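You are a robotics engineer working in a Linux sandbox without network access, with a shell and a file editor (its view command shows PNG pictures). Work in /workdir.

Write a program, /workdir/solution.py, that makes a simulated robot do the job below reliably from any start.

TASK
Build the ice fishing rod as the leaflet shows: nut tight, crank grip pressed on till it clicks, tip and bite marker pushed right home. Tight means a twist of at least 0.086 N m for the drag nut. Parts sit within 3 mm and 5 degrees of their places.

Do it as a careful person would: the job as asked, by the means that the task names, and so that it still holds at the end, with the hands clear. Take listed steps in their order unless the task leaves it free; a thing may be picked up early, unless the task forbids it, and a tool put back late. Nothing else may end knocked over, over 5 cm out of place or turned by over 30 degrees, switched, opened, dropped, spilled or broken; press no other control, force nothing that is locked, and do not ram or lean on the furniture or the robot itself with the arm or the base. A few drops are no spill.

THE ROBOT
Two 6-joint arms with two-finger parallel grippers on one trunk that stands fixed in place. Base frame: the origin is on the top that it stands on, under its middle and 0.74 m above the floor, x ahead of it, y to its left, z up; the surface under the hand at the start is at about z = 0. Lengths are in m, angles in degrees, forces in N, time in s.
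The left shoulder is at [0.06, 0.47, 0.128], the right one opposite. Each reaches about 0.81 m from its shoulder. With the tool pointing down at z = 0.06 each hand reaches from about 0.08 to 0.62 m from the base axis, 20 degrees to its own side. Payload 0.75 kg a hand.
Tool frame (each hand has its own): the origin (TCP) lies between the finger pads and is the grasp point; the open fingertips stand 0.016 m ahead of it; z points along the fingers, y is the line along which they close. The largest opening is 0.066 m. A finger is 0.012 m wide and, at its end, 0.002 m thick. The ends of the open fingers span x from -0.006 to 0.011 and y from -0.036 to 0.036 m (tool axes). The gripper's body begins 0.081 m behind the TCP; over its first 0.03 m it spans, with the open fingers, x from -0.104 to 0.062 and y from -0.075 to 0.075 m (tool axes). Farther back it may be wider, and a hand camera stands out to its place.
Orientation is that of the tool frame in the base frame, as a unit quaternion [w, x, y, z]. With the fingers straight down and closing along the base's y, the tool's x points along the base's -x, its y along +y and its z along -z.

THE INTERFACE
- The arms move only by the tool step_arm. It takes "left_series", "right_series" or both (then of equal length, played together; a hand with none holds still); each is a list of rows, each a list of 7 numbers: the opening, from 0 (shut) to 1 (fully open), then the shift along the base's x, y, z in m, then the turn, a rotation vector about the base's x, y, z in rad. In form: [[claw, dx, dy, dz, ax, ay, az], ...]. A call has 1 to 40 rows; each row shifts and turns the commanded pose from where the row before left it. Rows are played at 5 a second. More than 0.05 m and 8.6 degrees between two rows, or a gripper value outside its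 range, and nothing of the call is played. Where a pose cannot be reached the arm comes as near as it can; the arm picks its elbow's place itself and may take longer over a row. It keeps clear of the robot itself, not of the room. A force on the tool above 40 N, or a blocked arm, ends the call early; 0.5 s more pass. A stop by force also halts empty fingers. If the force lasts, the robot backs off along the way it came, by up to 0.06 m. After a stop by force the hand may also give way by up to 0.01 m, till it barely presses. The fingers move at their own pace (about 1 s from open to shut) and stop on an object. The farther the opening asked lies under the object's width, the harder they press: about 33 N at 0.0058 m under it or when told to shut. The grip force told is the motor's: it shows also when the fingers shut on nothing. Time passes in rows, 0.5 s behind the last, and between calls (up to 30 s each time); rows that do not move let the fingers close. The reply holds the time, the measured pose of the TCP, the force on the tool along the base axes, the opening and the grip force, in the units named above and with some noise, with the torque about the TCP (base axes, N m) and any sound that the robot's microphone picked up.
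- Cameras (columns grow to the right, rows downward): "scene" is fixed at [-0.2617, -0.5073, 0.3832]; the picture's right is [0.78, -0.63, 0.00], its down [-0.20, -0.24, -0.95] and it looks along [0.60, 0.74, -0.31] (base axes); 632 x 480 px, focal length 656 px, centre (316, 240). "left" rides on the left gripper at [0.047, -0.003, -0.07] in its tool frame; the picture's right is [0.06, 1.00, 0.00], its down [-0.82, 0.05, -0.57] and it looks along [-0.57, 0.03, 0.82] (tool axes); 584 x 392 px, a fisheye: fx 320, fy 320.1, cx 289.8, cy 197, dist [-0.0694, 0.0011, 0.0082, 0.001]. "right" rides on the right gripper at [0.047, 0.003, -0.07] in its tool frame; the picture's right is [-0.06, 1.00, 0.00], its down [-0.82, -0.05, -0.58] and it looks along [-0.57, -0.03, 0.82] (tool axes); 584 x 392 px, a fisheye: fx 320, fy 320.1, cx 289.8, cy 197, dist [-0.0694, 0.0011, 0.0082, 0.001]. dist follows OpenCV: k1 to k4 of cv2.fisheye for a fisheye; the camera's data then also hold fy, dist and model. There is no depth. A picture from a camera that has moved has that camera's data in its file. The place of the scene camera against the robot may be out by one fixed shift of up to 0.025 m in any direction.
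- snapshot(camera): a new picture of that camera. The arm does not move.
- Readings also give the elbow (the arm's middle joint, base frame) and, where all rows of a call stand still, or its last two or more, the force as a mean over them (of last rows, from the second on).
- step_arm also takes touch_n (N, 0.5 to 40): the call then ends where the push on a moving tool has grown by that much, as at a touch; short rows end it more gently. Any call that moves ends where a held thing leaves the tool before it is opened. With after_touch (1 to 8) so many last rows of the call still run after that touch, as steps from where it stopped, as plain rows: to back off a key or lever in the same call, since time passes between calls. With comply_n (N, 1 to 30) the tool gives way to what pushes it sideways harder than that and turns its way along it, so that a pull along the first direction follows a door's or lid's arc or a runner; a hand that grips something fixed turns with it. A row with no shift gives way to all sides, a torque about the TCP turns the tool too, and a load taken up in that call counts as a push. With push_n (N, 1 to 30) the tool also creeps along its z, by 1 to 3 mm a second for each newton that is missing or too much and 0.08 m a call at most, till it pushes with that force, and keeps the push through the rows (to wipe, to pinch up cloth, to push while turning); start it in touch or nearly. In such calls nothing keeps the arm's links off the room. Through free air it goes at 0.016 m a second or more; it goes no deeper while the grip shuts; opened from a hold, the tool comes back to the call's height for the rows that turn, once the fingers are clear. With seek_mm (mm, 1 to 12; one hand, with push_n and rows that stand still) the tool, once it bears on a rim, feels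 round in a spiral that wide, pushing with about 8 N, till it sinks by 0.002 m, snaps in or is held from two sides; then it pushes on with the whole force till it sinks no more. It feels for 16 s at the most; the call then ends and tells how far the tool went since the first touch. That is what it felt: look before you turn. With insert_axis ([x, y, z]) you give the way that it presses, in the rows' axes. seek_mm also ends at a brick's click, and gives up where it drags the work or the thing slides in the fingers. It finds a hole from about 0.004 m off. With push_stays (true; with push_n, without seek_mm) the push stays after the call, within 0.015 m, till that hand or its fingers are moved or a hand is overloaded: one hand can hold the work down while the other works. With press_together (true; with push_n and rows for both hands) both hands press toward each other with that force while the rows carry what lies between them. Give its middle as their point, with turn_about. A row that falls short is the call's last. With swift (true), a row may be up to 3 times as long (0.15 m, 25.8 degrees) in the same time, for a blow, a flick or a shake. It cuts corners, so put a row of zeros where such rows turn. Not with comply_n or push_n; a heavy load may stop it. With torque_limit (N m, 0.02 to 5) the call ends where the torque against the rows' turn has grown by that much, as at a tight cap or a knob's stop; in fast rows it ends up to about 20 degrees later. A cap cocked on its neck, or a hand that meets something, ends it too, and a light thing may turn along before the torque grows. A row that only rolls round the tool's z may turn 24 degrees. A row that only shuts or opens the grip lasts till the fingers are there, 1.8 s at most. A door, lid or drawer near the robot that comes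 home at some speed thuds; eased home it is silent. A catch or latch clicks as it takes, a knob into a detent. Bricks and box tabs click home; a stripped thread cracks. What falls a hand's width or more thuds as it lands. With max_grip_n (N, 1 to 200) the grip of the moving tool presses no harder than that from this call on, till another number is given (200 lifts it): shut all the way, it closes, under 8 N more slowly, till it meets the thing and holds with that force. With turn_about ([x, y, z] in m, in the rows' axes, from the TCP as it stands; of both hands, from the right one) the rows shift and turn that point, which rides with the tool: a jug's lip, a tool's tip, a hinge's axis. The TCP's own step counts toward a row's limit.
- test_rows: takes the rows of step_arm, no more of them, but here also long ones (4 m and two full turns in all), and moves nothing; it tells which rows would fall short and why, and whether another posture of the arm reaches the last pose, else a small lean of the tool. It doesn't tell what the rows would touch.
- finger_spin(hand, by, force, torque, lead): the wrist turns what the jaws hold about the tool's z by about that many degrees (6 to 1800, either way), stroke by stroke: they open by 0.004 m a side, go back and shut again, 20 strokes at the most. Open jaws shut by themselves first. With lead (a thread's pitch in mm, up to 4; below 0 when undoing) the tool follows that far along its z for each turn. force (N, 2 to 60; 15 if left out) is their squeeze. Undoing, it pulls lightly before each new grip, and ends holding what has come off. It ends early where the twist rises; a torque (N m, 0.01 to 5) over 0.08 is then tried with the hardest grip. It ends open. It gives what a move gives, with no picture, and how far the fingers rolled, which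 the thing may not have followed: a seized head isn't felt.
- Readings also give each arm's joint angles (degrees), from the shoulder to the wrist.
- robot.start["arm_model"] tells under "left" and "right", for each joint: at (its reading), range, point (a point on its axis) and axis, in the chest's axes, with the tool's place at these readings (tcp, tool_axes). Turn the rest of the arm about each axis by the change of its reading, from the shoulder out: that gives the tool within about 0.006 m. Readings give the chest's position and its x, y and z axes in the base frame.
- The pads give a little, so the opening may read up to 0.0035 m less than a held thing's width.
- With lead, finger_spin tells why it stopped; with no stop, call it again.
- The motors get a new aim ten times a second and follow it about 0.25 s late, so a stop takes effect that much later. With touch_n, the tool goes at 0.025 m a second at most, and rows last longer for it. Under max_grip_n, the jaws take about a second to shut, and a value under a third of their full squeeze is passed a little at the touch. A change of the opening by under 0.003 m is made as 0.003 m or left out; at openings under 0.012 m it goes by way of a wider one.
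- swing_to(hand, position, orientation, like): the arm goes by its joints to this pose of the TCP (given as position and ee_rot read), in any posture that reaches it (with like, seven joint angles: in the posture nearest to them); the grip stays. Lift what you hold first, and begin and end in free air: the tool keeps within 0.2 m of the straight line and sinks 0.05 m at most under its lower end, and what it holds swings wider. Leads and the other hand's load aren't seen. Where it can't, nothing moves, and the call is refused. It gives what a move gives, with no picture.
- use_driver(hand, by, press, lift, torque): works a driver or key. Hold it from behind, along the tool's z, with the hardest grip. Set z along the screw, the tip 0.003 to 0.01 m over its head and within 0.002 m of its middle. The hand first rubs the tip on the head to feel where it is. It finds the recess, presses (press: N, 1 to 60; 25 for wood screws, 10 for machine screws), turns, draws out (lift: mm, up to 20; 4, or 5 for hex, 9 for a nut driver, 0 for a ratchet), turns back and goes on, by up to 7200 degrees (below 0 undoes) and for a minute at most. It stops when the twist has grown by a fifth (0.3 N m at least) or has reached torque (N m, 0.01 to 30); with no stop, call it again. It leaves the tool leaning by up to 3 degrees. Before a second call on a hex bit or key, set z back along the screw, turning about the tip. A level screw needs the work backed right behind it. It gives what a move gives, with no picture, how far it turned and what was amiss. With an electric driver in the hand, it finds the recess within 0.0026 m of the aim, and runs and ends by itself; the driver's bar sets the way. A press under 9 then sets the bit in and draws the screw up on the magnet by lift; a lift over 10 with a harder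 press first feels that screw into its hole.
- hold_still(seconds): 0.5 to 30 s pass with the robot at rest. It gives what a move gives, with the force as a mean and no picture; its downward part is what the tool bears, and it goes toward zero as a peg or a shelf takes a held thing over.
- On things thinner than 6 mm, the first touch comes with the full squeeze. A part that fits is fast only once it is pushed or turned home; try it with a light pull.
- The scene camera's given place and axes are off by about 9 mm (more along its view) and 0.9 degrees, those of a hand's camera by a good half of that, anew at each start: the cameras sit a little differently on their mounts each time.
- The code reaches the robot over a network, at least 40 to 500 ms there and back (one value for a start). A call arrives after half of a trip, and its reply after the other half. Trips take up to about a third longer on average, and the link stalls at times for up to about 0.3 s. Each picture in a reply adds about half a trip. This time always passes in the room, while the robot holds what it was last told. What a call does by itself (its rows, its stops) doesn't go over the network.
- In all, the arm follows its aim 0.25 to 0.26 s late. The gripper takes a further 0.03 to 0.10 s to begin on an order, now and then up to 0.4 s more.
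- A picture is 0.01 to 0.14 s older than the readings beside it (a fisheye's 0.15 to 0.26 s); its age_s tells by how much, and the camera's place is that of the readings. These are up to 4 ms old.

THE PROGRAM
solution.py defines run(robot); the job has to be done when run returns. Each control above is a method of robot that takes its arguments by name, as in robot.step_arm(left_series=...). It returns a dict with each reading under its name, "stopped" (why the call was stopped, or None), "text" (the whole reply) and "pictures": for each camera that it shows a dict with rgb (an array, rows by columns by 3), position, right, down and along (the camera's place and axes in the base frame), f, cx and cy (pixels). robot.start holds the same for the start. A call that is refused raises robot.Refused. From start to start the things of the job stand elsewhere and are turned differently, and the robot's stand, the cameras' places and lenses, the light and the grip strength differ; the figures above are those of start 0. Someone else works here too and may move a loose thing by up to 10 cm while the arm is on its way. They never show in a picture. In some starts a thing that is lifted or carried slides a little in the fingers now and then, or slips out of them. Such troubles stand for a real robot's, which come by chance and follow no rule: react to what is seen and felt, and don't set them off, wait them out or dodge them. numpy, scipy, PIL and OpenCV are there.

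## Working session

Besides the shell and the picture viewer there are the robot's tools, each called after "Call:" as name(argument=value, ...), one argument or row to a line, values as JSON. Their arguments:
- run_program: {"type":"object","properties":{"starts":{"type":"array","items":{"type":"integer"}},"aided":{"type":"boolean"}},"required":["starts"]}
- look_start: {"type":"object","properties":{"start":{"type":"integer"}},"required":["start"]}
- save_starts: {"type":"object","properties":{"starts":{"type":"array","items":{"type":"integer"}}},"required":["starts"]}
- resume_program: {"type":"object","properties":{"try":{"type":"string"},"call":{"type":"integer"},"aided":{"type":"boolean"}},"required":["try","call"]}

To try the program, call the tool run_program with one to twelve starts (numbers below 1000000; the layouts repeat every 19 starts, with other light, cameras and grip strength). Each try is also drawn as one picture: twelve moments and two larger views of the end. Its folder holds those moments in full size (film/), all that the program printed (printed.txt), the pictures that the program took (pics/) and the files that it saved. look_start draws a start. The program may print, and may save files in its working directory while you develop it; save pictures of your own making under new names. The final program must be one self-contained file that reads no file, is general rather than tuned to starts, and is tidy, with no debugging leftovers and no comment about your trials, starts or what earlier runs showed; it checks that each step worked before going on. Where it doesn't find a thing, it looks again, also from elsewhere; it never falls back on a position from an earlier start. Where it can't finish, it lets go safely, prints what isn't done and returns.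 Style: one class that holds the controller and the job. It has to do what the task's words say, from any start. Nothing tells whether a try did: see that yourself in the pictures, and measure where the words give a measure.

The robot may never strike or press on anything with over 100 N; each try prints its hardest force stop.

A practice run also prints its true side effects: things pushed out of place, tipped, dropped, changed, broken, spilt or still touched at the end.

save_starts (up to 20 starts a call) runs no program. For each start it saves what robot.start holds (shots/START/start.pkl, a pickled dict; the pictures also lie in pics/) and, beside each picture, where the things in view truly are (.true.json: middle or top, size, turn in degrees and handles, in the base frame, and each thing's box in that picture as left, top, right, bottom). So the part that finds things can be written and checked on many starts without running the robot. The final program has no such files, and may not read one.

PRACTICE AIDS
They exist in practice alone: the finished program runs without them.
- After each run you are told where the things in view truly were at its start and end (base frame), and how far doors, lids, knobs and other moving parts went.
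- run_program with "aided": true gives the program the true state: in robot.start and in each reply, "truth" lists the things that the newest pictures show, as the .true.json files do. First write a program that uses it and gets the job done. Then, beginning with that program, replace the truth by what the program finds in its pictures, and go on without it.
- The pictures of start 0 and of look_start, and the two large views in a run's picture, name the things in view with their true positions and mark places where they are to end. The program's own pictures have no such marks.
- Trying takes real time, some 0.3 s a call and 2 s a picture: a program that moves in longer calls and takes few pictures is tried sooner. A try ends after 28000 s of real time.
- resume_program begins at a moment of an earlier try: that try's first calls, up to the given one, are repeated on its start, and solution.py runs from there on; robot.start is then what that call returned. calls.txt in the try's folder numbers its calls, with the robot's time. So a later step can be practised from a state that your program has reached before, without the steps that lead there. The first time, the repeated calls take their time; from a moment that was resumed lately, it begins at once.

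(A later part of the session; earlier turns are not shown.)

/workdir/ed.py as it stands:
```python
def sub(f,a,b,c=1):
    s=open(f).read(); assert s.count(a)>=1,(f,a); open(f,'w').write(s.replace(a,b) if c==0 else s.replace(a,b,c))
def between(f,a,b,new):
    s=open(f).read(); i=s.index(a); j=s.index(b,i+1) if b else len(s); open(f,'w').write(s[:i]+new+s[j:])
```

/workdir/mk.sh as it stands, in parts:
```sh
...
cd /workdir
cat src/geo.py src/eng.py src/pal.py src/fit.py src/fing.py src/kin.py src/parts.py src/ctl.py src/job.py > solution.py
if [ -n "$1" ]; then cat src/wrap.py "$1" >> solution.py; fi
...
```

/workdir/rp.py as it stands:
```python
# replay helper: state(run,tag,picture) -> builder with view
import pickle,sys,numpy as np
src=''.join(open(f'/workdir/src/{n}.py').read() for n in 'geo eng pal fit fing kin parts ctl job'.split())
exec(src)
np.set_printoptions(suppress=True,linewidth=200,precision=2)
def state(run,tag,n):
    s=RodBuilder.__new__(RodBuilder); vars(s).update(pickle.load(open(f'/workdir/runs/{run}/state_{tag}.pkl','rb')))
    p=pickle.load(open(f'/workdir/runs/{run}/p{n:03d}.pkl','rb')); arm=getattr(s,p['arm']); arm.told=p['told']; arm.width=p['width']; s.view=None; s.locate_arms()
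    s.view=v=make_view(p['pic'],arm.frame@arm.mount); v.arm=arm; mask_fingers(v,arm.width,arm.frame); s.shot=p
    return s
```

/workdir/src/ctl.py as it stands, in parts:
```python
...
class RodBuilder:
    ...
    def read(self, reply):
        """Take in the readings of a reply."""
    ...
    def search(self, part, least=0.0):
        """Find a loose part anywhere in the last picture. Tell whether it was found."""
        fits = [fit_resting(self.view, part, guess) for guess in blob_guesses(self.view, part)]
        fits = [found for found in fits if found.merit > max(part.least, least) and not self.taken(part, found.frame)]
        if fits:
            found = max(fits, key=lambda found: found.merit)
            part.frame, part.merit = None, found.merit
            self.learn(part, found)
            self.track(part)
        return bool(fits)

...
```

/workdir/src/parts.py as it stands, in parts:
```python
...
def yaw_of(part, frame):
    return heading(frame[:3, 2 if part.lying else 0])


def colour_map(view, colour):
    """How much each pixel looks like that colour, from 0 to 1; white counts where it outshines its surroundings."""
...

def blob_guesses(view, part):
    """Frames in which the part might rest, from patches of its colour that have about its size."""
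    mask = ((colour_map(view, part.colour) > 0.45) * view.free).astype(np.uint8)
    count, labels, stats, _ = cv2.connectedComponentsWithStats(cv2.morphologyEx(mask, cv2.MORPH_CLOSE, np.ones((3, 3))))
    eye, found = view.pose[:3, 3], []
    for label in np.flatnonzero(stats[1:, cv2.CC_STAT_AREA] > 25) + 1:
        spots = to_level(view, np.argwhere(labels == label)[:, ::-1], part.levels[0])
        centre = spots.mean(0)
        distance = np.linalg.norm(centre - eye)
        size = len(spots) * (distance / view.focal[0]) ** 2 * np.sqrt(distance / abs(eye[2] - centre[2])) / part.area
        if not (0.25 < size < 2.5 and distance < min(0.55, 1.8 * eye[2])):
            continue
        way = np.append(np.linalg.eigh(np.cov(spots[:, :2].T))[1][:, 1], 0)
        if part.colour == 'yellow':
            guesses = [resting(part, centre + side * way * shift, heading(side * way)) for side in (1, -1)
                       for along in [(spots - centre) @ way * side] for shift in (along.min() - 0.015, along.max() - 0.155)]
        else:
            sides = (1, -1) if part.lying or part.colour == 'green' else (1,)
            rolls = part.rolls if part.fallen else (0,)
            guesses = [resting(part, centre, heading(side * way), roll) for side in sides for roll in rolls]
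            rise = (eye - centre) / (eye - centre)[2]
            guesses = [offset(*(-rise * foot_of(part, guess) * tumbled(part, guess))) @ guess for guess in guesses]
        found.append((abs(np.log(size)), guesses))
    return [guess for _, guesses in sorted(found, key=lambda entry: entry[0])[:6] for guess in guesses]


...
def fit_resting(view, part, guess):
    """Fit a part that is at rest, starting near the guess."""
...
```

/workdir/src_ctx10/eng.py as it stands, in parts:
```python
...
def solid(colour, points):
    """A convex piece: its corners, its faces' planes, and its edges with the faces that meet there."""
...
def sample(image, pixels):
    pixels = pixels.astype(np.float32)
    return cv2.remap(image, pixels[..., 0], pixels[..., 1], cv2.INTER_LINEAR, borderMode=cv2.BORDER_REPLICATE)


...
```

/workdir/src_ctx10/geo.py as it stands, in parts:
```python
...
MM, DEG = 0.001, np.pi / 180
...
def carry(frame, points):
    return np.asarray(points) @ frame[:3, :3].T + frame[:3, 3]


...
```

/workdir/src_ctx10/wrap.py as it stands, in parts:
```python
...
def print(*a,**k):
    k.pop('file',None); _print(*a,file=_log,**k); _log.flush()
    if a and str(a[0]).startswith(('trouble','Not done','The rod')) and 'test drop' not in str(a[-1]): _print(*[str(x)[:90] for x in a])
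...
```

View /tmp/a.png

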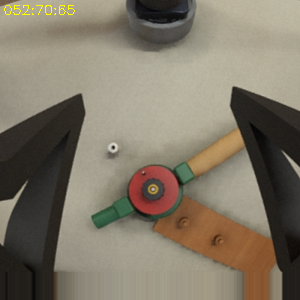

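```bash
cd /workdir && cat > /tmp/e3.py <<'EOF'
from ed import *
sub('src/parts.py','''def blob_guesses(view, part):
    """Frames in which the part might rest, from patches of its colour that have about its size."""
    mask = ((colour_map(view, part.colour) > 0.45) * view.free).astype(np.uint8)
''','''def with_riders(part, riders):
    """A likeness of a part with what is mounted on it and hides it; a spool adds its red to the part's patch."""
    covers = [solid(None, carry(rider.frame, piece.points)) for rider in riders for piece in rider.solids]
    colours = [part.colour] + [rider.colour for rider in riders if rider.colour == 'red']
    return Record(**{**vars(part), 'solids': part.solids + covers, 'colours': colours})


def blob_guesses(view, part):
    """Frames in which the part might rest, from patches of its colours that have about its size."""
    mask = (np.any([colour_map(view, colour) > 0.45 for colour in part.colours], 0) * view.free).astype(np.uint8)
''')
sub('src/ctl.py','''        fits = [fit_resting(self.view, part, guess) for guess in blob_guesses(self.view, part)]
''','''        whole = with_riders(part, [rider for rider in self.parts.values() if rider.carrier is part])
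        fits = [fit_resting(self.view, whole, guess) for guess in blob_guesses(self.view, whole)]
''')
EOF
PYTHONPATH=. python /tmp/e3.py; cat > /tmp/t.py <<'EOF'
from rp import *
for n in (65,66,67,68,69,70,71,72,80):
    s=state('052_start70','r543',n); h=s.handle
    whole=with_riders(h,[r for r in s.parts.values() if r.carrier is h])
    gs=blob_guesses(s.view,whole)
    print(n,[round(fit_resting(s.view,whole,g).merit,2) for g in gs], s.search(h), None if h.frame is None else (h.frame[:3,3]/MM, yaw_of(h,h.frame)/DEG), s.shot['truth'].get('rod handle',{}).get('yaw'))
EOF
PYTHONPATH=. python /tmp/t.py
```

```text
Traceback (most recent call last):
  File "/tmp/t.py", line 1, in <module>
    from rp import *
  File "/workdir/rp.py", line 4, in <module>
    exec(src)
    ~~~~^^^^^
  File "<string>", line 3, in <module>
ModuleNotFoundError: No module named 'cv2'
```

```bash
cd /workdir && echo $PYTHONPATH; PYTHONPATH=.:$PYTHONPATH python /tmp/t.py
```

```text
65 [np.float64(0.0), np.float64(0.56)] False None -60.0
66 [] False None -60.0
67 [np.float64(0.0), np.float64(0.67)] True (array([251.83,  -8.78,   0.06]), np.float64(-59.95519881238022)) -60.0
68 [] False None -60.0
69 [np.float64(0.0), np.float64(0.59)] False None -60.0
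70 [np.float64(0.1), np.float64(0.02)] False None -60.0
71 [] False None -60.0
72 [] False None -60.0
80 [np.float64(0.0), np.float64(0.63)] True (array([255.35, -12.05,   0.26]), np.float64(-59.64802007231556)) -60.0
```

```bash
cd /workdir && cat > /tmp/t.py <<'EOF'
from rp import *
for n in (65,67,69,80):
    s=state('052_start70','r543',n); h=s.handle
    whole=with_riders(h,[r for r in s.parts.values() if r.carrier is h])
    f=max((fit_resting(s.view,whole,g) for g in blob_guesses(s.view,whole)),key=lambda f:f.merit)
    m=f.marks
    print(n,round(f.score,2),round(f.merit,2),[(c,(m.inside==c).sum(),np.sum(m.wanted==c),f.support[m.inside==c].mean().round(2)) for c in ('green','cork')], 2 * sample(colour_map(s.view,'green'), (m.pixels[m.inside=='green'] - 2 * m.normals[m.inside=='green'])[None]).mean())
EOF
python /tmp/t.py
```

```text
65 0.59 0.56 [('green', np.int64(123), np.int64(123), np.float64(0.46)), ('cork', np.int64(51), np.int64(74), np.float64(0.9))] 1.0603145
67 0.76 0.67 [('green', np.int64(66), np.int64(73), np.float64(0.65)), ('cork', np.int64(38), np.int64(94), np.float64(0.96))] 1.1712393
69 0.71 0.59 [('green', np.int64(85), np.int64(85), np.float64(0.5)), ('cork', np.int64(90), np.int64(90), np.float64(0.91))] 1.0900236
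80 0.74 0.63 [('green', np.int64(97), np.int64(97), np.float64(0.69)), ('cork', np.int64(23), np.int64(77), np.float64(0.93))] 1.3491862
```

```bash
cd /workdir && cat > /tmp/e3.py <<'EOF'
from ed import *
between('src/parts.py','def with_riders(','def blob_guesses(','''def with_riders(part, riders):
    """A likeness of a part with what is mounted on it. A spool adds its red, and leaves only a faint rim of the green."""
    whole = Record(**vars(part), colours=[part.colour])
    whole.solids = part.solids + [solid(None, carry(rider.frame, piece.points)) for rider in riders for piece in rider.solids]
    if any(rider.colour == 'red' for rider in riders):
        whole.colours, whole.least = [part.colour, 'red'], 0.45
    return whole


''')
sub('src/ctl.py',"max(part.least, least)","max(whole.least, least)")
EOF
python /tmp/e3.py; cat > /tmp/t.py <<'EOF'
from rp import *
for n in (65,66,67,68,69,70,71,72,80):
    s=state('052_start70','r543',n); h=s.handle
    print(n, s.search(h), None if h.frame is None else (h.frame[:3,3]/MM, yaw_of(h,h.frame)/DEG))
EOF
python /tmp/t.py; ./mk.sh exp/all.py
```

```text
65 True (array([252.85, -13.12,   0.14]), np.float64(-59.9270178780864))
66 False None
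67 True (array([251.83,  -8.78,   0.06]), np.float64(-59.95519881238022))
68 False None
69 True (array([256.51,  -8.82,   0.03]), np.float64(-58.65530703120864))
70 False None
71 False None
72 False None
80 True (array([255.35, -12.05,   0.26]), np.float64(-59.64802007231556))
2007 solution.py
```

Call:
run_program(
  starts=[62,70,73,74,75,76,77,78,79,80,81,82],
  aided=true,
)

```text
start 62: the program ran to its end; ended at 890 s after 686 calls; force stops 0; side effects: none; picture: runs/054_start62/film.png
truly, at the start (base frame, m): rod handle middle [0.173, 0.19, 0.02], turned -79.0 degrees; cork washer middle [0.356, 0.292, 0.02], turned -96.0 degrees; red line spool middle [0.184, -0.053, 0.012], turned 90.0 degrees; brass washer middle [0.35, 0.238, 0.019], turned -96.0 degrees; yellow rod tip middle [0.368, -0.066, 0.02], turned -100.0 degrees; bite marker middle [0.327, -0.047, 0.02], turned -100.0 degrees; drag nut middle [0.36, 0.337, 0.015], turned -96.0 degrees; crank grip middle [0.511, 0.334, 0.006], turned -168.0 degrees; tip rest middle [0.349, -0.047, 0.011], turned -100.0 degrees; leaflet middle [0.542, 0.049, 0.133], turned -83.0 degrees; parts board middle [0.357, 0.307, 0.012], turned -96.0 degrees; woolly hat middle [0.571, 0.548, 0.093], turned -75.0 degrees
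truly, at the end (base frame, m): rod handle middle [0.261, 0.05, 0.02], turned -89.0 degrees; red line spool middle [0.261, 0.017, 0.023], turned -165.0 degrees; brass washer middle [0.261, 0.018, 0.026], turned -140.0 degrees; yellow rod tip middle [0.265, -0.136, 0.013], turned -89.0 degrees; bite marker middle [0.268, -0.247, 0.011], turned -89.0 degrees; drag nut middle [0.262, 0.017, 0.034], turned -96.0 degrees; crank grip middle [0.239, 0.011, 0.038], turned 162.0 degrees; parts board middle [0.357, 0.308, 0.012], turned -96.0 degrees; woolly hat middle [0.571, 0.548, 0.093], turned -75.0 degrees; ice fishing lure middle [0.58, -0.5, 0.006], turned -88.0 degrees; ice fishing lure middle [0.62, -0.42, 0.006], turned -101.0 degrees
The rod is built.

start 70: the program ran to its end; ended at 960 s after 672 calls; force stops 0; side effects: none; picture: runs/054_start70/film.png
truly, at the start (base frame, m): rod handle middle [0.137, -0.197, 0.02], turned 168.0 degrees; cork washer middle [0.322, 0.074, 0.02], turned -120.0 degrees; red line spool middle [0.333, -0.186, 0.012], turned 124.0 degrees; brass washer middle [0.294, 0.027, 0.019], turned -120.0 degrees; yellow rod tip middle [0.457, -0.16, 0.02], turned -93.0 degrees; bite marker middle [0.414, -0.147, 0.02], turned -93.0 degrees; drag nut middle [0.441, 0.135, 0.007], turned -59.0 degrees; crank grip middle [0.299, 0.279, 0.006], turned -84.0 degrees; parts board middle [0.33, 0.087, 0.012], turned -120.0 degrees; tip rest middle [0.436, -0.144, 0.011], turned -93.0 degrees; leaflet middle [0.628, -0.123, 0.133], turned -92.0 degrees; ice fishing lure middle [0.67, -0.52, 0.006], turned -101.0 degrees
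truly, at the end (base frame, m): rod handle middle [0.201, 0.025, 0.02], turned -90.0 degrees; red line spool middle [0.201, -0.008, 0.023], turned -128.0 degrees; brass washer middle [0.201, -0.008, 0.026], turned 66.0 degrees; yellow rod tip middle [0.202, -0.161, 0.013], turned -90.0 degrees; bite marker middle [0.203, -0.272, 0.011], turned -90.0 degrees; drag nut middle [0.201, -0.008, 0.034], turned -71.0 degrees; crank grip middle [0.187, -0.026, 0.038], turned 26.0 degrees; tip rest middle [0.436, -0.144, 0.011], turned -93.0 degrees; woolly hat middle [0.621, 0.448, 0.093], turned -75.0 degrees; parts board middle [0.329, 0.088, 0.012], turned -120.0 degrees
The rod is built.

start 73: the program ran to its end; ended at 932 s after 735 calls; force stops 0; side effects: none; picture: runs/054_start73/film.png
truly, at the start (base frame, m): rod handle middle [0.159, 0.166, 0.02], turned 148.0 degrees; cork washer middle [0.359, 0.161, 0.02], turned -84.0 degrees; red line spool middle [0.209, -0.248, 0.012], turned -168.0 degrees; brass washer middle [0.365, 0.106, 0.019], turned -84.0 degrees; yellow rod tip middle [0.381, -0.134, 0.02], turned -74.0 degrees; bite marker middle [0.335, -0.136, 0.02], turned -74.0 degrees; drag nut middle [0.461, 0.173, 0.007], turned -75.0 degrees; crank grip middle [0.42, 0.31, 0.006], turned 81.0 degrees; tip rest middle [0.356, -0.126, 0.011], turned -74.0 degrees; leaflet middle [0.561, -0.073, 0.133], turned -89.0 degrees; parts board middle [0.357, 0.176, 0.012], turned -84.0 degrees
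truly, at the end (base frame, m): rod handle middle [0.212, 0.032, 0.02], turned -91.0 degrees; red line spool middle [0.212, -0.001, 0.023], turned -15.0 degrees; brass washer middle [0.212, -0.001, 0.026], turned 4.0 degrees; yellow rod tip middle [0.208, -0.154, 0.013], turned -91.0 degrees; bite marker middle [0.206, -0.265, 0.011], turned -91.0 degrees; drag nut middle [0.211, -0.001, 0.034], turned 12.0 degrees; crank grip middle [0.233, -0.007, 0.038], turned -69.0 degrees; parts board middle [0.356, 0.177, 0.012], turned -84.0 degrees; woolly hat middle [0.571, 0.498, 0.093], turned -75.0 degrees; tip rest middle [0.356, -0.126, 0.011], turned -74.0 degrees; ice fishing lure middle [0.58, -0.55, 0.006], turned -88.0 degrees; ice fishing lure middle [0.62, -0.47, 0.006], turned -101.0 degrees
The rod is built.

start 74: the program ran to its end; ended at 822 s after 642 calls; force stops 0; side effects: none; picture: runs/054_start74/film.png
truly, at the start (base frame, m): rod handle middle [0.269, -0.153, 0.02], turned -88.0 degrees; cork washer middle [0.421, 0.128, 0.02], turned -86.0 degrees; red line spool middle [0.039, -0.169, 0.012], turned -95.0 degrees; brass washer middle [0.425, 0.073, 0.019], turned -86.0 degrees; yellow rod tip middle [0.451, -0.096, 0.02], turned -96.0 degrees; bite marker middle [0.408, -0.081, 0.02], turned -96.0 degrees; drag nut middle [0.28, 0.175, 0.007], turned -132.0 degrees; crank grip middle [0.394, 0.292, 0.006], turned 176.0 degrees; parts board middle [0.42, 0.143, 0.012], turned -86.0 degrees; tip rest middle [0.43, -0.079, 0.011], turned -96.0 degrees; leaflet middle [0.621, -0.131, 0.133], turned -85.0 degrees
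truly, at the end (base frame, m): rod handle middle [0.212, 0.029, 0.02], turned -91.0 degrees; red line spool middle [0.211, -0.003, 0.023], turned -3.0 degrees; brass washer middle [0.211, -0.003, 0.026], turned -10.0 degrees; yellow rod tip middle [0.209, -0.157, 0.013], turned -91.0 degrees; bite marker middle [0.207, -0.268, 0.011], turned -90.0 degrees; drag nut middle [0.211, -0.004, 0.034], turned 175.0 degrees; crank grip middle [0.233, -0.004, 0.038], turned 54.0 degrees; parts board middle [0.42, 0.143, 0.012], turned -86.0 degrees; woolly hat middle [0.62, 0.448, 0.093], turned -75.0 degrees
The rod is built.

start 75: the program ran to its end; ended at 922 s after 700 calls; force stops 0; side effects: none; picture: runs/054_start75/film.png
truly, at the start (base frame, m): rod handle middle [0.201, 0.13, 0.02], turned 10.0 degrees; cork washer middle [0.368, 0.29, 0.02], turned -100.0 degrees; red line spool middle [0.2, -0.135, 0.012], turned -71.0 degrees; brass washer middle [0.359, 0.236, 0.019], turned -100.0 degrees; yellow rod tip middle [0.455, 0.027, 0.02], turned -71.0 degrees; bite marker middle [0.41, 0.024, 0.02], turned -71.0 degrees; drag nut middle [0.454, 0.287, 0.007], turned -26.0 degrees; crank grip middle [0.493, 0.392, 0.006], turned -29.0 degrees; tip rest middle [0.429, 0.034, 0.011], turned -71.0 degrees; leaflet middle [0.628, 0.072, 0.133], turned -85.0 degrees; parts board middle [0.371, 0.305, 0.012], turned -100.0 degrees
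truly, at the end (base frame, m): rod handle middle [0.224, 0.032, 0.02], turned -89.0 degrees; red line spool middle [0.224, -0.002, 0.023], turned 16.0 degrees; brass washer middle [0.224, -0.002, 0.026], turned 35.0 degrees; yellow rod tip middle [0.228, -0.154, 0.013], turned -89.0 degrees; bite marker middle [0.23, -0.265, 0.011], turned -89.0 degrees; drag nut middle [0.225, -0.001, 0.034], turned 69.0 degrees; crank grip middle [0.246, 0.005, 0.038], turned 55.0 degrees; parts board middle [0.37, 0.306, 0.012], turned -100.0 degrees; woolly hat middle [0.621, 0.598, 0.093], turned -75.0 degrees; ice fishing lure middle [0.63, -0.45, 0.006], turned -88.0 degrees
The rod is built.

start 76: the program ran to its end; ended at 1199 s after 891 calls; force stops 0; side effects: none; picture: runs/054_start76/film.png
truly, at the start (base frame, m): rod handle middle [0.166, 0.079, 0.02], turned -108.0 degrees; cork washer middle [0.365, 0.205, 0.02], turned -79.0 degrees; red line spool middle [0.203, -0.164, 0.012], turned 157.0 degrees; brass washer middle [0.375, 0.151, 0.019], turned -79.0 degrees; yellow rod tip middle [0.371, -0.058, 0.02], turned -123.0 degrees; bite marker middle [0.339, -0.025, 0.02], turned -123.0 degrees; drag nut middle [0.229, 0.296, 0.007], turned -95.0 degrees; crank grip middle [0.335, 0.43, 0.006], turned 140.0 degrees; tip rest middle [0.36, -0.033, 0.011], turned -123.0 degrees; leaflet middle [0.567, 0.046, 0.133], turned -88.0 degrees; parts board middle [0.362, 0.219, 0.012], turned -79.0 degrees
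truly, at the end (base frame, m): rod handle middle [0.22, 0.042, 0.02], turned -95.0 degrees; red line spool middle [0.217, 0.01, 0.023], turned -130.0 degrees; brass washer middle [0.217, 0.01, 0.026], turned 112.0 degrees; yellow rod tip middle [0.204, -0.143, 0.013], turned -95.0 degrees; bite marker middle [0.194, -0.254, 0.011], turned -95.0 degrees; drag nut middle [0.217, 0.01, 0.034], turned 159.0 degrees; crank grip middle [0.203, -0.007, 0.038], turned -141.0 degrees; parts board middle [0.361, 0.22, 0.012], turned -79.0 degrees; woolly hat middle [0.571, 0.598, 0.093], turned -75.0 degrees; ice fishing lure middle [0.58, -0.45, 0.006], turned -88.0 degrees; ice fishing lure middle [0.62, -0.37, 0.006], turned -101.0 degrees
trouble: the tip does not go on
The rod is built.

start 77: the program ran to its end; ended at 978 s after 696 calls; force stops 0; side effects: none; picture: runs/054_start77/film.png
truly, at the start (base frame, m): rod handle middle [0.242, 0.128, 0.02], turned -72.0 degrees; cork washer middle [0.39, 0.199, 0.02], turned -85.0 degrees; red line spool middle [0.203, -0.101, 0.012], turned -161.0 degrees; brass washer middle [0.395, 0.144, 0.019], turned -85.0 degrees; yellow rod tip middle [0.364, -0.133, 0.02], turned -90.0 degrees; bite marker middle [0.32, -0.122, 0.02], turned -90.0 degrees; drag nut middle [0.285, 0.288, 0.007], turned 32.0 degrees; crank grip middle [0.165, 0.341, 0.006], turned 77.0 degrees; tip rest middle [0.342, -0.118, 0.011], turned -90.0 degrees; parts board middle [0.389, 0.214, 0.012], turned -85.0 degrees; leaflet middle [0.549, 0.165, 0.133], turned -88.0 degrees
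truly, at the end (base frame, m): rod handle middle [0.228, 0.05, 0.02], turned -90.0 degrees; red line spool middle [0.227, 0.017, 0.023], turned 27.0 degrees; brass washer middle [0.227, 0.017, 0.026], turned 162.0 degrees; yellow rod tip middle [0.228, -0.136, 0.013], turned -90.0 degrees; bite marker middle [0.228, -0.247, 0.011], turned -90.0 degrees; drag nut middle [0.228, 0.017, 0.034], turned -41.0 degrees; crank grip middle [0.247, 0.027, 0.038], turned -16.0 degrees; parts board middle [0.389, 0.214, 0.012], turned -85.0 degrees; woolly hat middle [0.571, 0.548, 0.093], turned -75.0 degrees; tip rest middle [0.341, -0.118, 0.011], turned -90.0 degrees; ice fishing lure middle [0.58, -0.5, 0.006], turned -88.0 degrees; leaflet middle [0.549, 0.165, 0.133], turned -88.0 degrees; ice fishing lure middle [0.62, -0.42, 0.006], turned -101.0 degrees
The rod is built.

start 78: the program ran to its end; ended at 818 s after 655 calls; force stops 0; side effects: none; picture: runs/054_start78/film.png
truly, at the start (base frame, m): rod handle middle [0.177, 0.248, 0.02], turned -58.0 degrees; cork washer middle [0.359, 0.381, 0.02], turned -91.0 degrees; red line spool middle [0.127, 0.008, 0.012], turned 159.0 degrees; brass washer middle [0.358, 0.326, 0.019], turned -91.0 degrees; yellow rod tip middle [0.338, -0.002, 0.02], turned -70.0 degrees; bite marker middle [0.293, -0.007, 0.02], turned -70.0 degrees; drag nut middle [0.388, 0.452, 0.015], turned 111.0 degrees; crank grip middle [0.311, 0.487, 0.006], turned 168.0 degrees; ice fishing lure middle [0.58, -0.4, 0.006], turned -88.0 degrees; parts board middle [0.359, 0.396, 0.012], turned -91.0 degrees; ice fishing lure middle [0.62, -0.32, 0.006], turned -101.0 degrees; cloudberry jar middle [0.63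, -0.72, 0.053], turned -127.0 degrees; leaflet middle [0.558, 0.168, 0.133], turned -99.0 degrees
truly, at the end (base frame, m): rod handle middle [0.203, 0.017, 0.02], turned -81.0 degrees; red line spool middle [0.208, -0.016, 0.023], turned 152.0 degrees; brass washer middle [0.209, -0.015, 0.026], turned 169.0 degrees; yellow rod tip middle [0.231, -0.167, 0.013], turned -81.0 degrees; bite marker middle [0.248, -0.277, 0.011], turned -81.0 degrees; drag nut middle [0.208, -0.016, 0.034], turned 14.0 degrees; crank grip middle [0.188, -0.005, 0.038], turned 133.0 degrees; parts board middle [0.359, 0.396, 0.012], turned -91.0 degrees; ice fishing lure middle [0.58, -0.4, 0.006], turned -88.0 degrees; leaflet middle [0.558, 0.168, 0.133], turned -99.0 degrees; woolly hat middle [0.57, 0.648, 0.093], turned -75.0 degrees; ice fishing lure middle [0.62, -0.32, 0.006], turned -101.0 degrees
The rod is built.

start 79: the program ran to its end; ended at 834 s after 658 calls; force stops 0; side effects: none; picture: runs/054_start79/film.png
truly, at the start (base frame, m): rod handle middle [0.177, 0.062, 0.02], turned -116.0 degrees; cork washer middle [0.32, 0.135, 0.02], turned -90.0 degrees; red line spool middle [0.125, -0.239, 0.012], turned -177.0 degrees; brass washer middle [0.32, 0.08, 0.019], turned -90.0 degrees; yellow rod tip middle [0.281, -0.23, 0.02], turned -126.0 degrees; bite marker middle [0.252, -0.195, 0.02], turned -126.0 degrees; drag nut middle [0.394, 0.202, 0.007], turned -44.0 degrees; crank grip middle [0.282, 0.222, 0.01], turned -165.0 degrees; parts board middle [0.32, 0.15, 0.012], turned -90.0 degrees; tip rest middle [0.272, -0.204, 0.011], turned -126.0 degrees; leaflet middle [0.518, -0.079, 0.133], turned -87.0 degrees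; woolly hat middle [0.521, 0.448, 0.093], turned -75.0 degrees
truly, at the end (base frame, m): rod handle middle [0.196, 0.026, 0.02], turned -100.0 degrees; red line spool middle [0.19, -0.006, 0.023], turned -114.0 degrees; brass washer middle [0.19, -0.007, 0.026], turned -41.0 degrees; yellow rod tip middle [0.164, -0.157, 0.013], turned -100.0 degrees; bite marker middle [0.145, -0.266, 0.011], turned -100.0 degrees; drag nut middle [0.19, -0.006, 0.034], turned 49.0 degrees; crank grip middle [0.181, -0.027, 0.038], turned 90.0 degrees; tip rest middle [0.272, -0.205, 0.011], turned -126.0 degrees; parts board middle [0.32, 0.15, 0.012], turned -90.0 degrees; ice fishing lure middle [0.53, -0.6, 0.006], turned -88.0 degrees; ice fishing lure middle [0.57, -0.52, 0.006], turned -101.0 degrees
The rod is built.

start 80: the program ran to its end; ended at 1103 s after 646 calls; force stops 0; side effects: none; picture: runs/054_start80/film.png
truly, at the start (base frame, m): rod handle middle [0.259, 0.259, 0.02], turned -114.0 degrees; cork washer middle [0.417, 0.225, 0.02], turned -91.0 degrees; red line spool middle [0.21, -0.09, 0.012], turned -46.0 degrees; brass washer middle [0.416, 0.17, 0.019], turned -91.0 degrees; yellow rod tip middle [0.399, -0.035, 0.02], turned -107.0 degrees; bite marker middle [0.36, -0.012, 0.02], turned -107.0 degrees; drag nut middle [0.519, 0.247, 0.007], turned 121.0 degrees; crank grip middle [0.397, 0.408, 0.006], turned -156.0 degrees; tip rest middle [0.383, -0.014, 0.011], turned -107.0 degrees; leaflet middle [0.602, -0.039, 0.133], turned -99.0 degrees; parts board middle [0.418, 0.24, 0.012], turned -91.0 degrees
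truly, at the end (base frame, m): rod handle middle [0.163, 0.076, 0.02], turned -92.0 degrees; red line spool middle [0.161, 0.043, 0.023], turned 177.0 degrees; brass washer middle [0.161, 0.044, 0.026], turned 41.0 degrees; yellow rod tip middle [0.157, -0.11, 0.013], turned -92.0 degrees; bite marker middle [0.153, -0.221, 0.011], turned -92.0 degrees; drag nut middle [0.162, 0.043, 0.034], turned -145.0 degrees; crank grip middle [0.139, 0.045, 0.038], turned 25.0 degrees; parts board middle [0.418, 0.241, 0.012], turned -91.0 degrees; woolly hat middle [0.621, 0.548, 0.093], turned -75.0 degrees
The rod is built.

start 81: the program ran to its end; ended at 968 s after 718 calls; force stops 0; side effects: none; picture: runs/054_start81/film.png
truly, at the start (base frame, m): rod handle middle [0.173, 0.19, 0.02], turned -79.0 degrees; cork washer middle [0.356, 0.292, 0.02], turned -96.0 degrees; red line spool middle [0.184, -0.053, 0.012], turned 90.0 degrees; brass washer middle [0.35, 0.238, 0.019], turned -96.0 degrees; yellow rod tip middle [0.368, -0.066, 0.02], turned -100.0 degrees; bite marker middle [0.327, -0.047, 0.02], turned -100.0 degrees; drag nut middle [0.36, 0.337, 0.015], turned -96.0 degrees; crank grip middle [0.511, 0.334, 0.006], turned -168.0 degrees; ice fishing lure middle [0.58, -0.5, 0.006], turned -88.0 degrees; ice fishing lure middle [0.62, -0.42, 0.006], turned -101.0 degrees; parts board middle [0.357, 0.307, 0.012], turned -96.0 degrees; woolly hat middle [0.57, 0.548, 0.093], turned -75.0 degrees; cloudberry jar middle [0.63, -0.82, 0.053], turned -127.0 degrees; leaflet middle [0.542, 0.049, 0.133], turned -83.0 degrees
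truly, at the end (base frame, m): rod handle middle [0.248, 0.054, 0.02], turned -90.0 degrees; red line spool middle [0.247, 0.021, 0.023], turned 175.0 degrees; brass washer middle [0.248, 0.021, 0.026], turned -145.0 degrees; yellow rod tip middle [0.247, -0.132, 0.013], turned -90.0 degrees; bite marker middle [0.246, -0.243, 0.011], turned -91.0 degrees; drag nut middle [0.248, 0.021, 0.034], turned -104.0 degrees; crank grip middle [0.225, 0.023, 0.038], turned 122.0 degrees; parts board middle [0.357, 0.307, 0.012], turned -96.0 degrees; ice fishing lure middle [0.58, -0.5, 0.006], turned -88.0 degrees; ice fishing lure middle [0.62, -0.42, 0.006], turned -101.0 degrees
trouble: stopped in row 6 (left hand): the held thing left the tool; the commanded pose is now the 
The rod is built.

start 82: the program ran to its end; ended at 1191 s after 709 calls; force stops 0; side effects: none; picture: runs/054_start82/film.png
truly, at the start (base frame, m): rod handle middle [0.215, 0.297, 0.02], turned -87.0 degrees; cork washer middle [0.435, 0.204, 0.02], turned -92.0 degrees; red line spool middle [0.216, 0.033, 0.012], turned -156.0 degrees; brass washer middle [0.433, 0.149, 0.019], turned -92.0 degrees; yellow rod tip middle [0.447, -0.056, 0.02], turned -94.0 degrees; bite marker middle [0.404, -0.042, 0.02], turned -94.0 degrees; drag nut middle [0.309, 0.257, 0.007], turned 119.0 degrees; crank grip middle [0.373, 0.342, 0.006], turned 108.0 degrees; ice fishing lure middle [0.63, -0.45, 0.006], turned -88.0 degrees; ice fishing lure middle [0.67, -0.37, 0.006], turned -101.0 degrees; parts board middle [0.435, 0.219, 0.012], turned -92.0 degrees; cloudberry jar middle [0.68, -0.77, 0.053], turned -127.0 degrees; woolly hat middle [0.62, 0.598, 0.093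], turned -75.0 degrees
truly, at the end (base frame, m): rod handle middle [0.304, 0.039, 0.02], turned -90.0 degrees; red line spool middle [0.303, 0.006, 0.023], turned -25.0 degrees; brass washer middle [0.303, 0.006, 0.026], turned -93.0 degrees; yellow rod tip middle [0.302, -0.147, 0.013], turned -90.0 degrees; bite marker middle [0.301, -0.258, 0.011], turned -90.0 degrees; drag nut middle [0.303, 0.006, 0.034], turned 104.0 degrees; crank grip middle [0.324, -0.003, 0.038], turned 119.0 degrees; parts board middle [0.435, 0.219, 0.012], turned -92.0 degrees
The rod is built.
```

```bash
cd /workdir; for d in runs/054_start*; do echo "${d##*start}: $(grep -h 'feed crank' $d/log.txt | cut -c20-80 | tr '\n' '|') press $(grep -c '   press' $d/log.txt) $(grep '   press' $d/log.txt | tail -1| cut -c9-70)"; done; cat lg.sh; awk '/checkpoint crank/,/checkpoint tip/' runs/054_start76/log.txt | grep -v "track" | cut -c1-150 | head -90
```

```text
62: left -1.0 at [-0.7 -0.6 -8.5] [-0.7, -1.1, 4.7]| press 6  55 [4.7, -8.4, 24.5] [ 1.  -0.3  1.3] True
70: left -0.2 at [-0.  -0.2 -7.7] [1.8, -3.3, 6.2]| press 3  34 [5.0, -18.1, 20.5] [ 0.5 -0.1  1.2] True
73: left 7.3 at [-0.6  0.8 -0.1] [-7.3, -10.7, 7.5]|left -1.2 at [ 1.1  0.2 -8.8] [1.8, 0.8, 4.3]| press 4  41 [3.1, 9.5, 23.0] [1.  1.3 0.3] True
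74: left -1.0 at [-0.2 -0.  -8.5] [3.3, -3.2, 5.9]| press 5  48 [0.7, -5.3, 24.6] [2.5 0.4 0.8] True
75: left -1.7 at [-0.1  0.6 -9.2] [1.8, -3.0, 3.7]| press 3  34 [4.1, -9.4, 23.4] [2.1 0.4 1.1] True
76: left 0.4 at [-0.4 -0.3 -7.1] [-0.6, -11.5, 3.4]| press 0 
77: left -0.3 at [-0.3 -0.5 -7.8] [2.8, -3.2, 5.5]| press 4  41 [5.9, -15.5, 22.7] [ 0.6 -0.8  1.1] True
78: left 6.9 at [ 0.2 -0.4 -0.6] [9.5, 12.6, -2.1]|left -1.3 at [-0.1  0.4 -8.7] [-8.4, -11.9, 1.8]| press 0 
79: left 0.4 at [-0.7 -0.1 -7.1] [0.1, -2.6, 6.0]| press 5  48 [-2.5, 5.5, 18.5] [ 0.3 -1.6  1.4] True
80: left -0.9 at [ 0.2  0.3 -8.4] [1.8, -4.0, 3.5]| press 5  48 [2.0, -4.4, 22.9] [-0.3  1.4  0.9] True
81: left 0.5 at [-1.  -0.1 -7. ] [1.1, -2.7, 4.2]| press 3  34 [-0.2, -3.0, 12.3] [ 1.1 -0.4  1.2] True
82: left 7.4 at [-0.6  1.  -0. ] [-13.7, -12.0, 3.3]|left -0.0 at [-0.4 -0.1 -7.5] [-14.1, -14.3, 1.3]| press 3  34 [3.0, 5.2, 17.3] [0.4 0.5 0.6] True
#!/bin/bash
# lg.sh RUN [from-checkpoint] [n lines]
f=runs/$1/log.txt
if [ -n "$2" ]; then sed -n "/== checkpoint $2 /,\$p" $f; else cat $f; fi | sed -e "s/ None \[.stops so far[^]]*\]//" | grep -v '!!$' | sed -e 's/; the commanded pose is now the measured one//g' -e 's/ zero L.*//' -e 's/  */ /g' | cut -c1-${4:-170} | head -${3:-60}
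== checkpoint crank call 578 t 828.4 zero L [ 0.5 -0.  -0.4 -1.9  0.2  0.6] R [ 0.9  0.4  0.1 -3.3  0.  -1.4]
    before grip tip [ 4.4 -0.  13.1]
  [596] jaws right 0 -> 12.3 force 33.2
  [610] jaws left 0 -> 26.1 force 32.5
   feed tip left 16.7 at [  1.1   0.7 -14.1] [-7.4, -22.0, 4.1]
   push 6 16.8 [1.0, -4.1, 1.9] [1.9, 4.5, -0.7]
   push 11 16.8 [-0.6, -17.1, -2.0] [2.6, 9.8, 0.1]
   push 16 16.4 [0.1, -18.4, 1.5] [1.0, 14.1, 1.8]
   push 16 16.3 [0.3, -18.8, 1.8] [0.2, 13.8, 2.4]
   feed tip left 27.8 at [ 1.5 -0.1 -3.1] [-4.1, -16.0, 4.2]
   feed tip left 18.8 at [  1.2   0.1 -12.1] [-6.4, -23.9, 5.2]
   push 6 18.7 [-0.2, -11.4, -0.3] [-1.6, 6.2, 0.7]
   push 11 18.6 [-1.4, -13.6, -0.2] [1.2, 10.3, -1.2]
   push 16 18.1 [1.0, -17.4, 1.1] [3.1, 12.2, 0.1]
   push 16 17.8 [1.5, -17.0, 1.0] [3.7, 12.3, 1.2]
   feed tip left 28.0 at [ 1.3  0.2 -2.9] [-6.5, -18.2, 3.2]
   feed tip left 21.1 at [ 1.7  0.8 -9.8] [-5.7, -24.0, 4.7]
   feed tip left 18.8 at [  2.2   2.4 -12. ] [5.9, 1.3, -1.9]
   push 6 19.0 [-3.3, -18.8, -1.8] [-2.4, 10.8, 2.2]
   push 11 19.1 [-1.6, -18.3, -0.2] [2.2, 12.1, -1.2]
   push 16 18.2 [0.2, -17.9, 3.3] [4.8, 16.3, 0.9]
   push 16 17.8 [-0.5, -18.9, -0.1] [0.4, 14.9, 1.9]
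trouble: the tip does not go on
== checkpoint r695 call 695 t 955.5 zero L [ 0.5 -0.1 -0.3 -1.9  0.2  0.6] R [ 0.9  0.5  0.  -3.2  0.  -1.3]
  [697] jaws right 20 -> 20.4 force 0.1
  [699] jaws left 42 -> 42.0 force 0.0
  [722] jaws left 0 -> 25.8 force 33.1
    before grip tip [ 2.3 -1.  10.6]
  [745] jaws right 0 -> 12.6 force 33.5
   push 6 31.4 [2.2, 0.2, -0.6] [3.5, 7.2, 2.3]
   push 11 31.4 [2.0, -5.3, -0.6] [2.7, 6.2, -0.3]
   push 16 31.5 [3.4, -4.7, 1.5] [6.5, 12.7, 2.9]
   feed tip left 28.4 at [ 3.   0.4 -2.5] [-7.8, -25.0, 3.6]
   feed tip left 21.7 at [ 1.   0.3 -9.3] [-5.9, -23.3, 6.4]
   feed tip left 19.6 at [  0.6   2.1 -11.3] [-5.8, -27.0, 6.0]
   push 6 19.6 [-3.3, -19.4, 1.0] [5.6, 3.9, -0.7]
   push 11 19.6 [-5.3, -26.7, 1.1] [5.1, 11.6, 2.1]
   push 16 19.3 [-1.9, -23.2, 0.1] [4.7, 11.6, -1.5]
   feed tip left 0.5 at [  1.2   0.5 -30.5] [-2.9, -16.9, 0.9]
   push 6 0.1 [2.7, -1.6, 2.2] [4.8, 2.8, -1.0]
   push 11 -1.8 [2.7, -7.8, -0.5] [4.0, 6.7, -2.4]
   push 16 -2.0 [3.6, -8.6, 3.2] [7.9, 9.5, 0.2]
  [815] jaws right 18 -> 18.3 force 0.1
  [817] jaws left 42 -> 42.0 force 0.1
    TRUE tip ([0.203, -0.143, 0.013], [0.004, 0.023], 'yaw', -95.0, 'tilt', 14)
== checkpoint tip call 823 t 1114.0 zero L [ 0.5 -0.  -0.4 -1.8  0.2  0.7] R [ 0.9  0.5  0.1 -3.2  0.  -1.4]
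```

```bash
cd /workdir && ./lg.sh 054_start76 crank 75 150; grep -h "feed tip" runs/0{48,52,54}_start*/log.txt | awk '{print $4}' | sort -n | tr '\n' ' '
```

```text
== checkpoint crank call 578 t 828.4
 [581] p74 track tip ok 0.94/0.34 s1 err [ 0.2 -4.3 0. ] yaw -0.2
 [584] p75 track tip ok 0.92/0.44 s0 err [ 0.2 -4.2 0. ] yaw -0.2
 [588] p76 track tip ok 0.91/0.46 s0 err [ 0.2 -4.1 0. ] yaw -0.2
 before grip tip [ 4.4 -0. 13.1]
 [596] jaws right 0 -> 12.3 force 33.2
 [599] p77 track tip ok 0.93/0.36 s0 err [ 1.1 -4.3 0. ] yaw -0.2 in hand [ 4.2 -0. 13. ] axis [56.6 -0.1 -8.8]
 [604] p78 track handle ok 0.90/0.78 s0 err [ 1.2 -3.1 -0. ] yaw -0.1
 [610] jaws left 0 -> 26.1 force 32.5
 [615] p79 track tip ok 0.88/0.36 s0 err [ 0.1 -3.9 -0.1] yaw -0.3 in hand [ 4.2 -0. 12.9] axis [56.6 -0. -9.1]
 [615] p79 track handle ok 0.86/0.74 s3 err [ 1.5 -3.9 0. ] yaw -0.2
 [619] p80 track tip ok 0.87/0.36 s0 err [ 0.2 -4.2 -0.2] yaw -0.8 in hand [ 4.2 -0. 12.8] axis [56.6 -0. -9. ]
 [619] p80 track handle ok 0.88/0.70 s1 err [ 1.3 -4.4 0.1] yaw -0.3
 feed tip left 16.7 at [ 1.1 0.7 -14.1] [-7.4, -22.0, 4.1]
 push 6 16.8 [1.0, -4.1, 1.9] [1.9, 4.5, -0.7]
 push 11 16.8 [-0.6, -17.1, -2.0] [2.6, 9.8, 0.1]
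 push 16 16.4 [0.1, -18.4, 1.5] [1.0, 14.1, 1.8]
 push 16 16.3 [0.3, -18.8, 1.8] [0.2, 13.8, 2.4]
 [645] p81 track tip ok 0.85/0.38 s0 err [ 0.4 -3.4 0.2] yaw -0.4 in hand [ 4.2 -0. 12.8] axis [56.5 -0. -9.4]
 [645] p81 track handle ok 0.88/0.72 s1 err [ 1.3 -4.5 0.1] yaw -0.8
 feed tip left 27.8 at [ 1.5 -0.1 -3.1] [-4.1, -16.0, 4.2]
 feed tip left 18.8 at [ 1.2 0.1 -12.1] [-6.4, -23.9, 5.2]
 push 6 18.7 [-0.2, -11.4, -0.3] [-1.6, 6.2, 0.7]
 push 11 18.6 [-1.4, -13.6, -0.2] [1.2, 10.3, -1.2]
 push 16 18.1 [1.0, -17.4, 1.1] [3.1, 12.2, 0.1]
 push 16 17.8 [1.5, -17.0, 1.0] [3.7, 12.3, 1.2]
 [673] p82 track tip ok 0.88/0.38 s0 err [ 0.2 -3.9 -0.5] yaw -0.9 in hand [ 4.2 -0. 12.7] axis [ 56.4 0. -10.2]
 [673] p82 track handle ok 0.82/0.66 s0 err [ 2.7 -5.2 0.1] yaw -0.1
 feed tip left 28.0 at [ 1.3 0.2 -2.9] [-6.5, -18.2, 3.2]
 feed tip left 21.1 at [ 1.7 0.8 -9.8] [-5.7, -24.0, 4.7]
 feed tip left 18.8 at [ 2.2 2.4 -12. ] [5.9, 1.3, -1.9]
 push 6 19.0 [-3.3, -18.8, -1.8] [-2.4, 10.8, 2.2]
 push 11 19.1 [-1.6, -18.3, -0.2] [2.2, 12.1, -1.2]
 push 16 18.2 [0.2, -17.9, 3.3] [4.8, 16.3, 0.9]
 push 16 17.8 [-0.5, -18.9, -0.1] [0.4, 14.9, 1.9]
trouble: the tip does not go on
== checkpoint r695 call 695 t 955.5
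 [697] jaws right 20 -> 20.4 force 0.1
 [699] jaws left 42 -> 42.0 force 0.0
 [705] p83 track handle ok 0.73/0.80 s0 err [ 0.9 -2.1 0. ] yaw -0.7
 [710] p84 track handle ok 0.86/0.43 s0 err [ 0.7 -2.2 -0. ] yaw -0.9
 [710] p84 track tip ok 0.89/1.00 s0 err [-0.7 -3.9 1.5] yaw -0.4 on handle [86.9 1.3 9.6] axis [57.2 2.4 -2.7] TRUE z [-0.005, 0.016] tilt 3
 [714] p85 track handle ok 0.87/0.44 s0 err [ 0.7 -2.2 -0. ] yaw -0.9
 [714] p85 track tip ok 0.90/1.00 s7 err [-0.8 -3.6 5. ] yaw -0.5 on handle [86.3 1.4 13.1] axis [57.2 2.4 -2.6] TRUE z [-0.005, 0.016] tilt 3
 [719] p86 track handle ok 0.88/0.82 s0 err [ 0.5 -2.6 -0. ] yaw -0.9
 [722] jaws left 0 -> 25.8 force 33.1
 [732] p87 track handle ok 0.79/0.91 s1 err [ 0.9 -3.1 0. ] yaw -0.7
 [732] p87 track tip ok 0.83/0.47 s5 err [-0.5 -4.9 3.4] yaw -0.3 on handle [86.6 1.8 11.2] axis [57.2 2.4 -2.2] TRUE z [-0.005, 0.016] tilt 3
 [737] p88 track handle ok 0.86/0.84 s3 err [ 0.7 -3.3 0. ] yaw 0.1
 [737] p88 track tip ok 0.79/0.47 s1 err [-0.7 -4.7 2.8] yaw -0.3 on handle [86.6 2. 10.4] axis [57.2 2.6 -2. ] TRUE z [-0.005, 0.016] tilt 3
 [744] p89 track handle ok 0.82/0.86 s2 err [ 0.7 -3.3 0. ] yaw -0.0
 [744] p89 track tip ok 0.75/0.46 s1 err [-0.6 -4.6 2.5] yaw -0.3 on handle [86.5 2.2 9.9] axis [57.2 2.7 -1.8] TRUE z [-0.005, 0.016] tilt 3
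 before grip tip [ 2.3 -1. 10.6]
 [745] jaws right 0 -> 12.6 force 33.5
 push 6 31.4 [2.2, 0.2, -0.6] [3.5, 7.2, 2.3]
 push 11 31.4 [2.0, -5.3, -0.6] [2.7, 6.2, -0.3]
 push 16 31.5 [3.4, -4.7, 1.5] [6.5, 12.7, 2.9]
 [754] p90 track tip ok 0.85/0.35 s0 err [-0.2 -4.3 0.9] yaw -0.1 in hand [ 2.3 -0. 11.3] axis [57.3 -0.1 1.6]
 [754] p90 track handle ok 0.83/0.58 s3 err [ 1.5 -3.8 0.1] yaw -0.6
 [759] p91 track tip ok 0.84/0.35 s0 err [-0.9 -4.7 0.7] yaw 0.1 in hand [ 2.3 -0.1 11.5] axis [57.3 -0. 1.7]
 [759] p91 track handle ok 0.87/0.69 s3 err [ 1.2 -4.4 0.1] yaw -0.5
 feed tip left 28.4 at [ 3. 0.4 -2.5] [-7.8, -25.0, 3.6]
 feed tip left 21.7 at [ 1. 0.3 -9.3] [-5.9, -23.3, 6.4]
 feed tip left 19.6 at [ 0.6 2.1 -11.3] [-5.8, -27.0, 6.0]
 push 6 19.6 [-3.3, -19.4, 1.0] [5.6, 3.9, -0.7]
 push 11 19.6 [-5.3, -26.7, 1.1] [5.1, 11.6, 2.1]
 push 16 19.3 [-1.9, -23.2, 0.1] [4.7, 11.6, -1.5]
 [784] p92 track tip ok 0.88/0.34 s0 err [-0.2 -4.4 0.2] yaw -0.4 in hand [ 2.5 -0.1 11.6] axis [57.3 0. 1.2]
 [784] p92 track handle ok 0.85/0.65 s2 err [ 0.8 -6.1 0.1] yaw 0.1
 [790] p93 track tip ok 0.82/0.34 s0 err [-1.4 -5. -1.1] yaw -0.1 in hand [ 2.5 -0.1 11.6] axis [57.3 0. 1. ]
 [790] p93 track handle ok 0.87/0.67 s0 err [ 0.4 -6.1 0.2] yaw -0.0
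 feed tip left 0.5 at [ 1.2 0.5 -30.5] [-2.9, -16.9, 0.9]
 push 6 0.1 [2.7, -1.6, 2.2] [4.8, 2.8, -1.0]
 push 11 -1.8 [2.7, -7.8, -0.5] [4.0, 6.7, -2.4]
 push 16 -2.0 [3.6, -8.6, 3.2] [7.9, 9.5, 0.2]
-0.9 -0.7 -0.6 -0.6 -0.6 -0.3 -0.3 -0.3 -0.2 -0.2 -0.1 -0.1 -0.0 0.0 0.0 0.0 0.1 0.1 0.1 0.1 0.2 0.2 0.3 0.3 0.3 0.4 0.5 0.5 1.9 6.0 7.3 11.2 12.7 16.7 17.2 18.8 18.8 18.9 19.3 19.6 21.1 21.7 27.8 28.0 28.4 
```

```bash
cd /workdir && cat > /tmp/t.py <<'EOF'
import re,glob,numpy as np
rows=[]
for f in sorted(glob.glob('runs/0[345][2-9]_start*/log.txt')):
    L=open(f).read().split('\n')
    idx=[i for i,l in enumerate(L) if 'feed tip' in l]
    if not idx or int(f[5:8]) not in (33,37,48,52,54): continue
    i=idx[0]; num=lambda s:[float(x) for x in re.findall(r'-?\d+\.?\d*',s)]
    try:
        t=num(L[i-2].split('err')[1].split('in hand')[0]); h=num(L[i-1].split('err')[1])
    except Exception: continue
    fd=num(L[i].split('left')[1])
    rows.append([t[0]-45*np.radians(t[3])-(h[0]+76*np.radians(h[3])), t[2]-h[2], *fd[:3], fd[5], len(idx)])
    if fd[0]>1: print(f[5:-8],np.round(rows[-1],1))
r=np.array(rows); print(len(r),r.mean(0).round(2),r.std(0).round(2))
EOF
python /tmp/t.py
```

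```text
033_start34 [  0.1  -0.6  27.6   1.3   0.6 -16.8   2. ]
037_start30 [  0.   -2.6   7.5   1.7   1.3 -14.2   1. ]
037_start36 [ 0.7  0.3 32.5  1.  -0.3 -9.1  2. ]
037_start44 [ -0.6   0.1   7.6   0.4   1.1 -16.4   1. ]
048_start53 [ -0.6   1.6  12.7   1.3   0.4 -16.6   1. ]
048_start60 [  0.4   1.    1.9   0.3   0.3 -17.3   1. ]
048_start63 [ -1.3   0.1   6.    0.4   0.5 -18.    1. ]
052_start122 [  0.5   0.9   7.3   0.8   0.3 -19.9   1. ]
052_start65 [ -1.1   0.4  18.9   1.5   0.2 -21.2   2. ]
052_start72 [ -0.6   1.7  17.2   0.5   0.7 -15.9   2. ]
054_start73 [ -0.2   3.7  19.3   0.7  -0.7 -17.1   2. ]
054_start76 [ -0.1  -0.3  16.7   1.1   0.7 -22.   10. ]
054_start82 [  0.8   1.4  11.2   0.2   1.3 -21.7   1. ]
54 [ -0.    -0.28   3.31   0.47   0.21 -14.16   1.26] [0.71 1.08 7.5  0.4  0.44 3.32 1.24]
```

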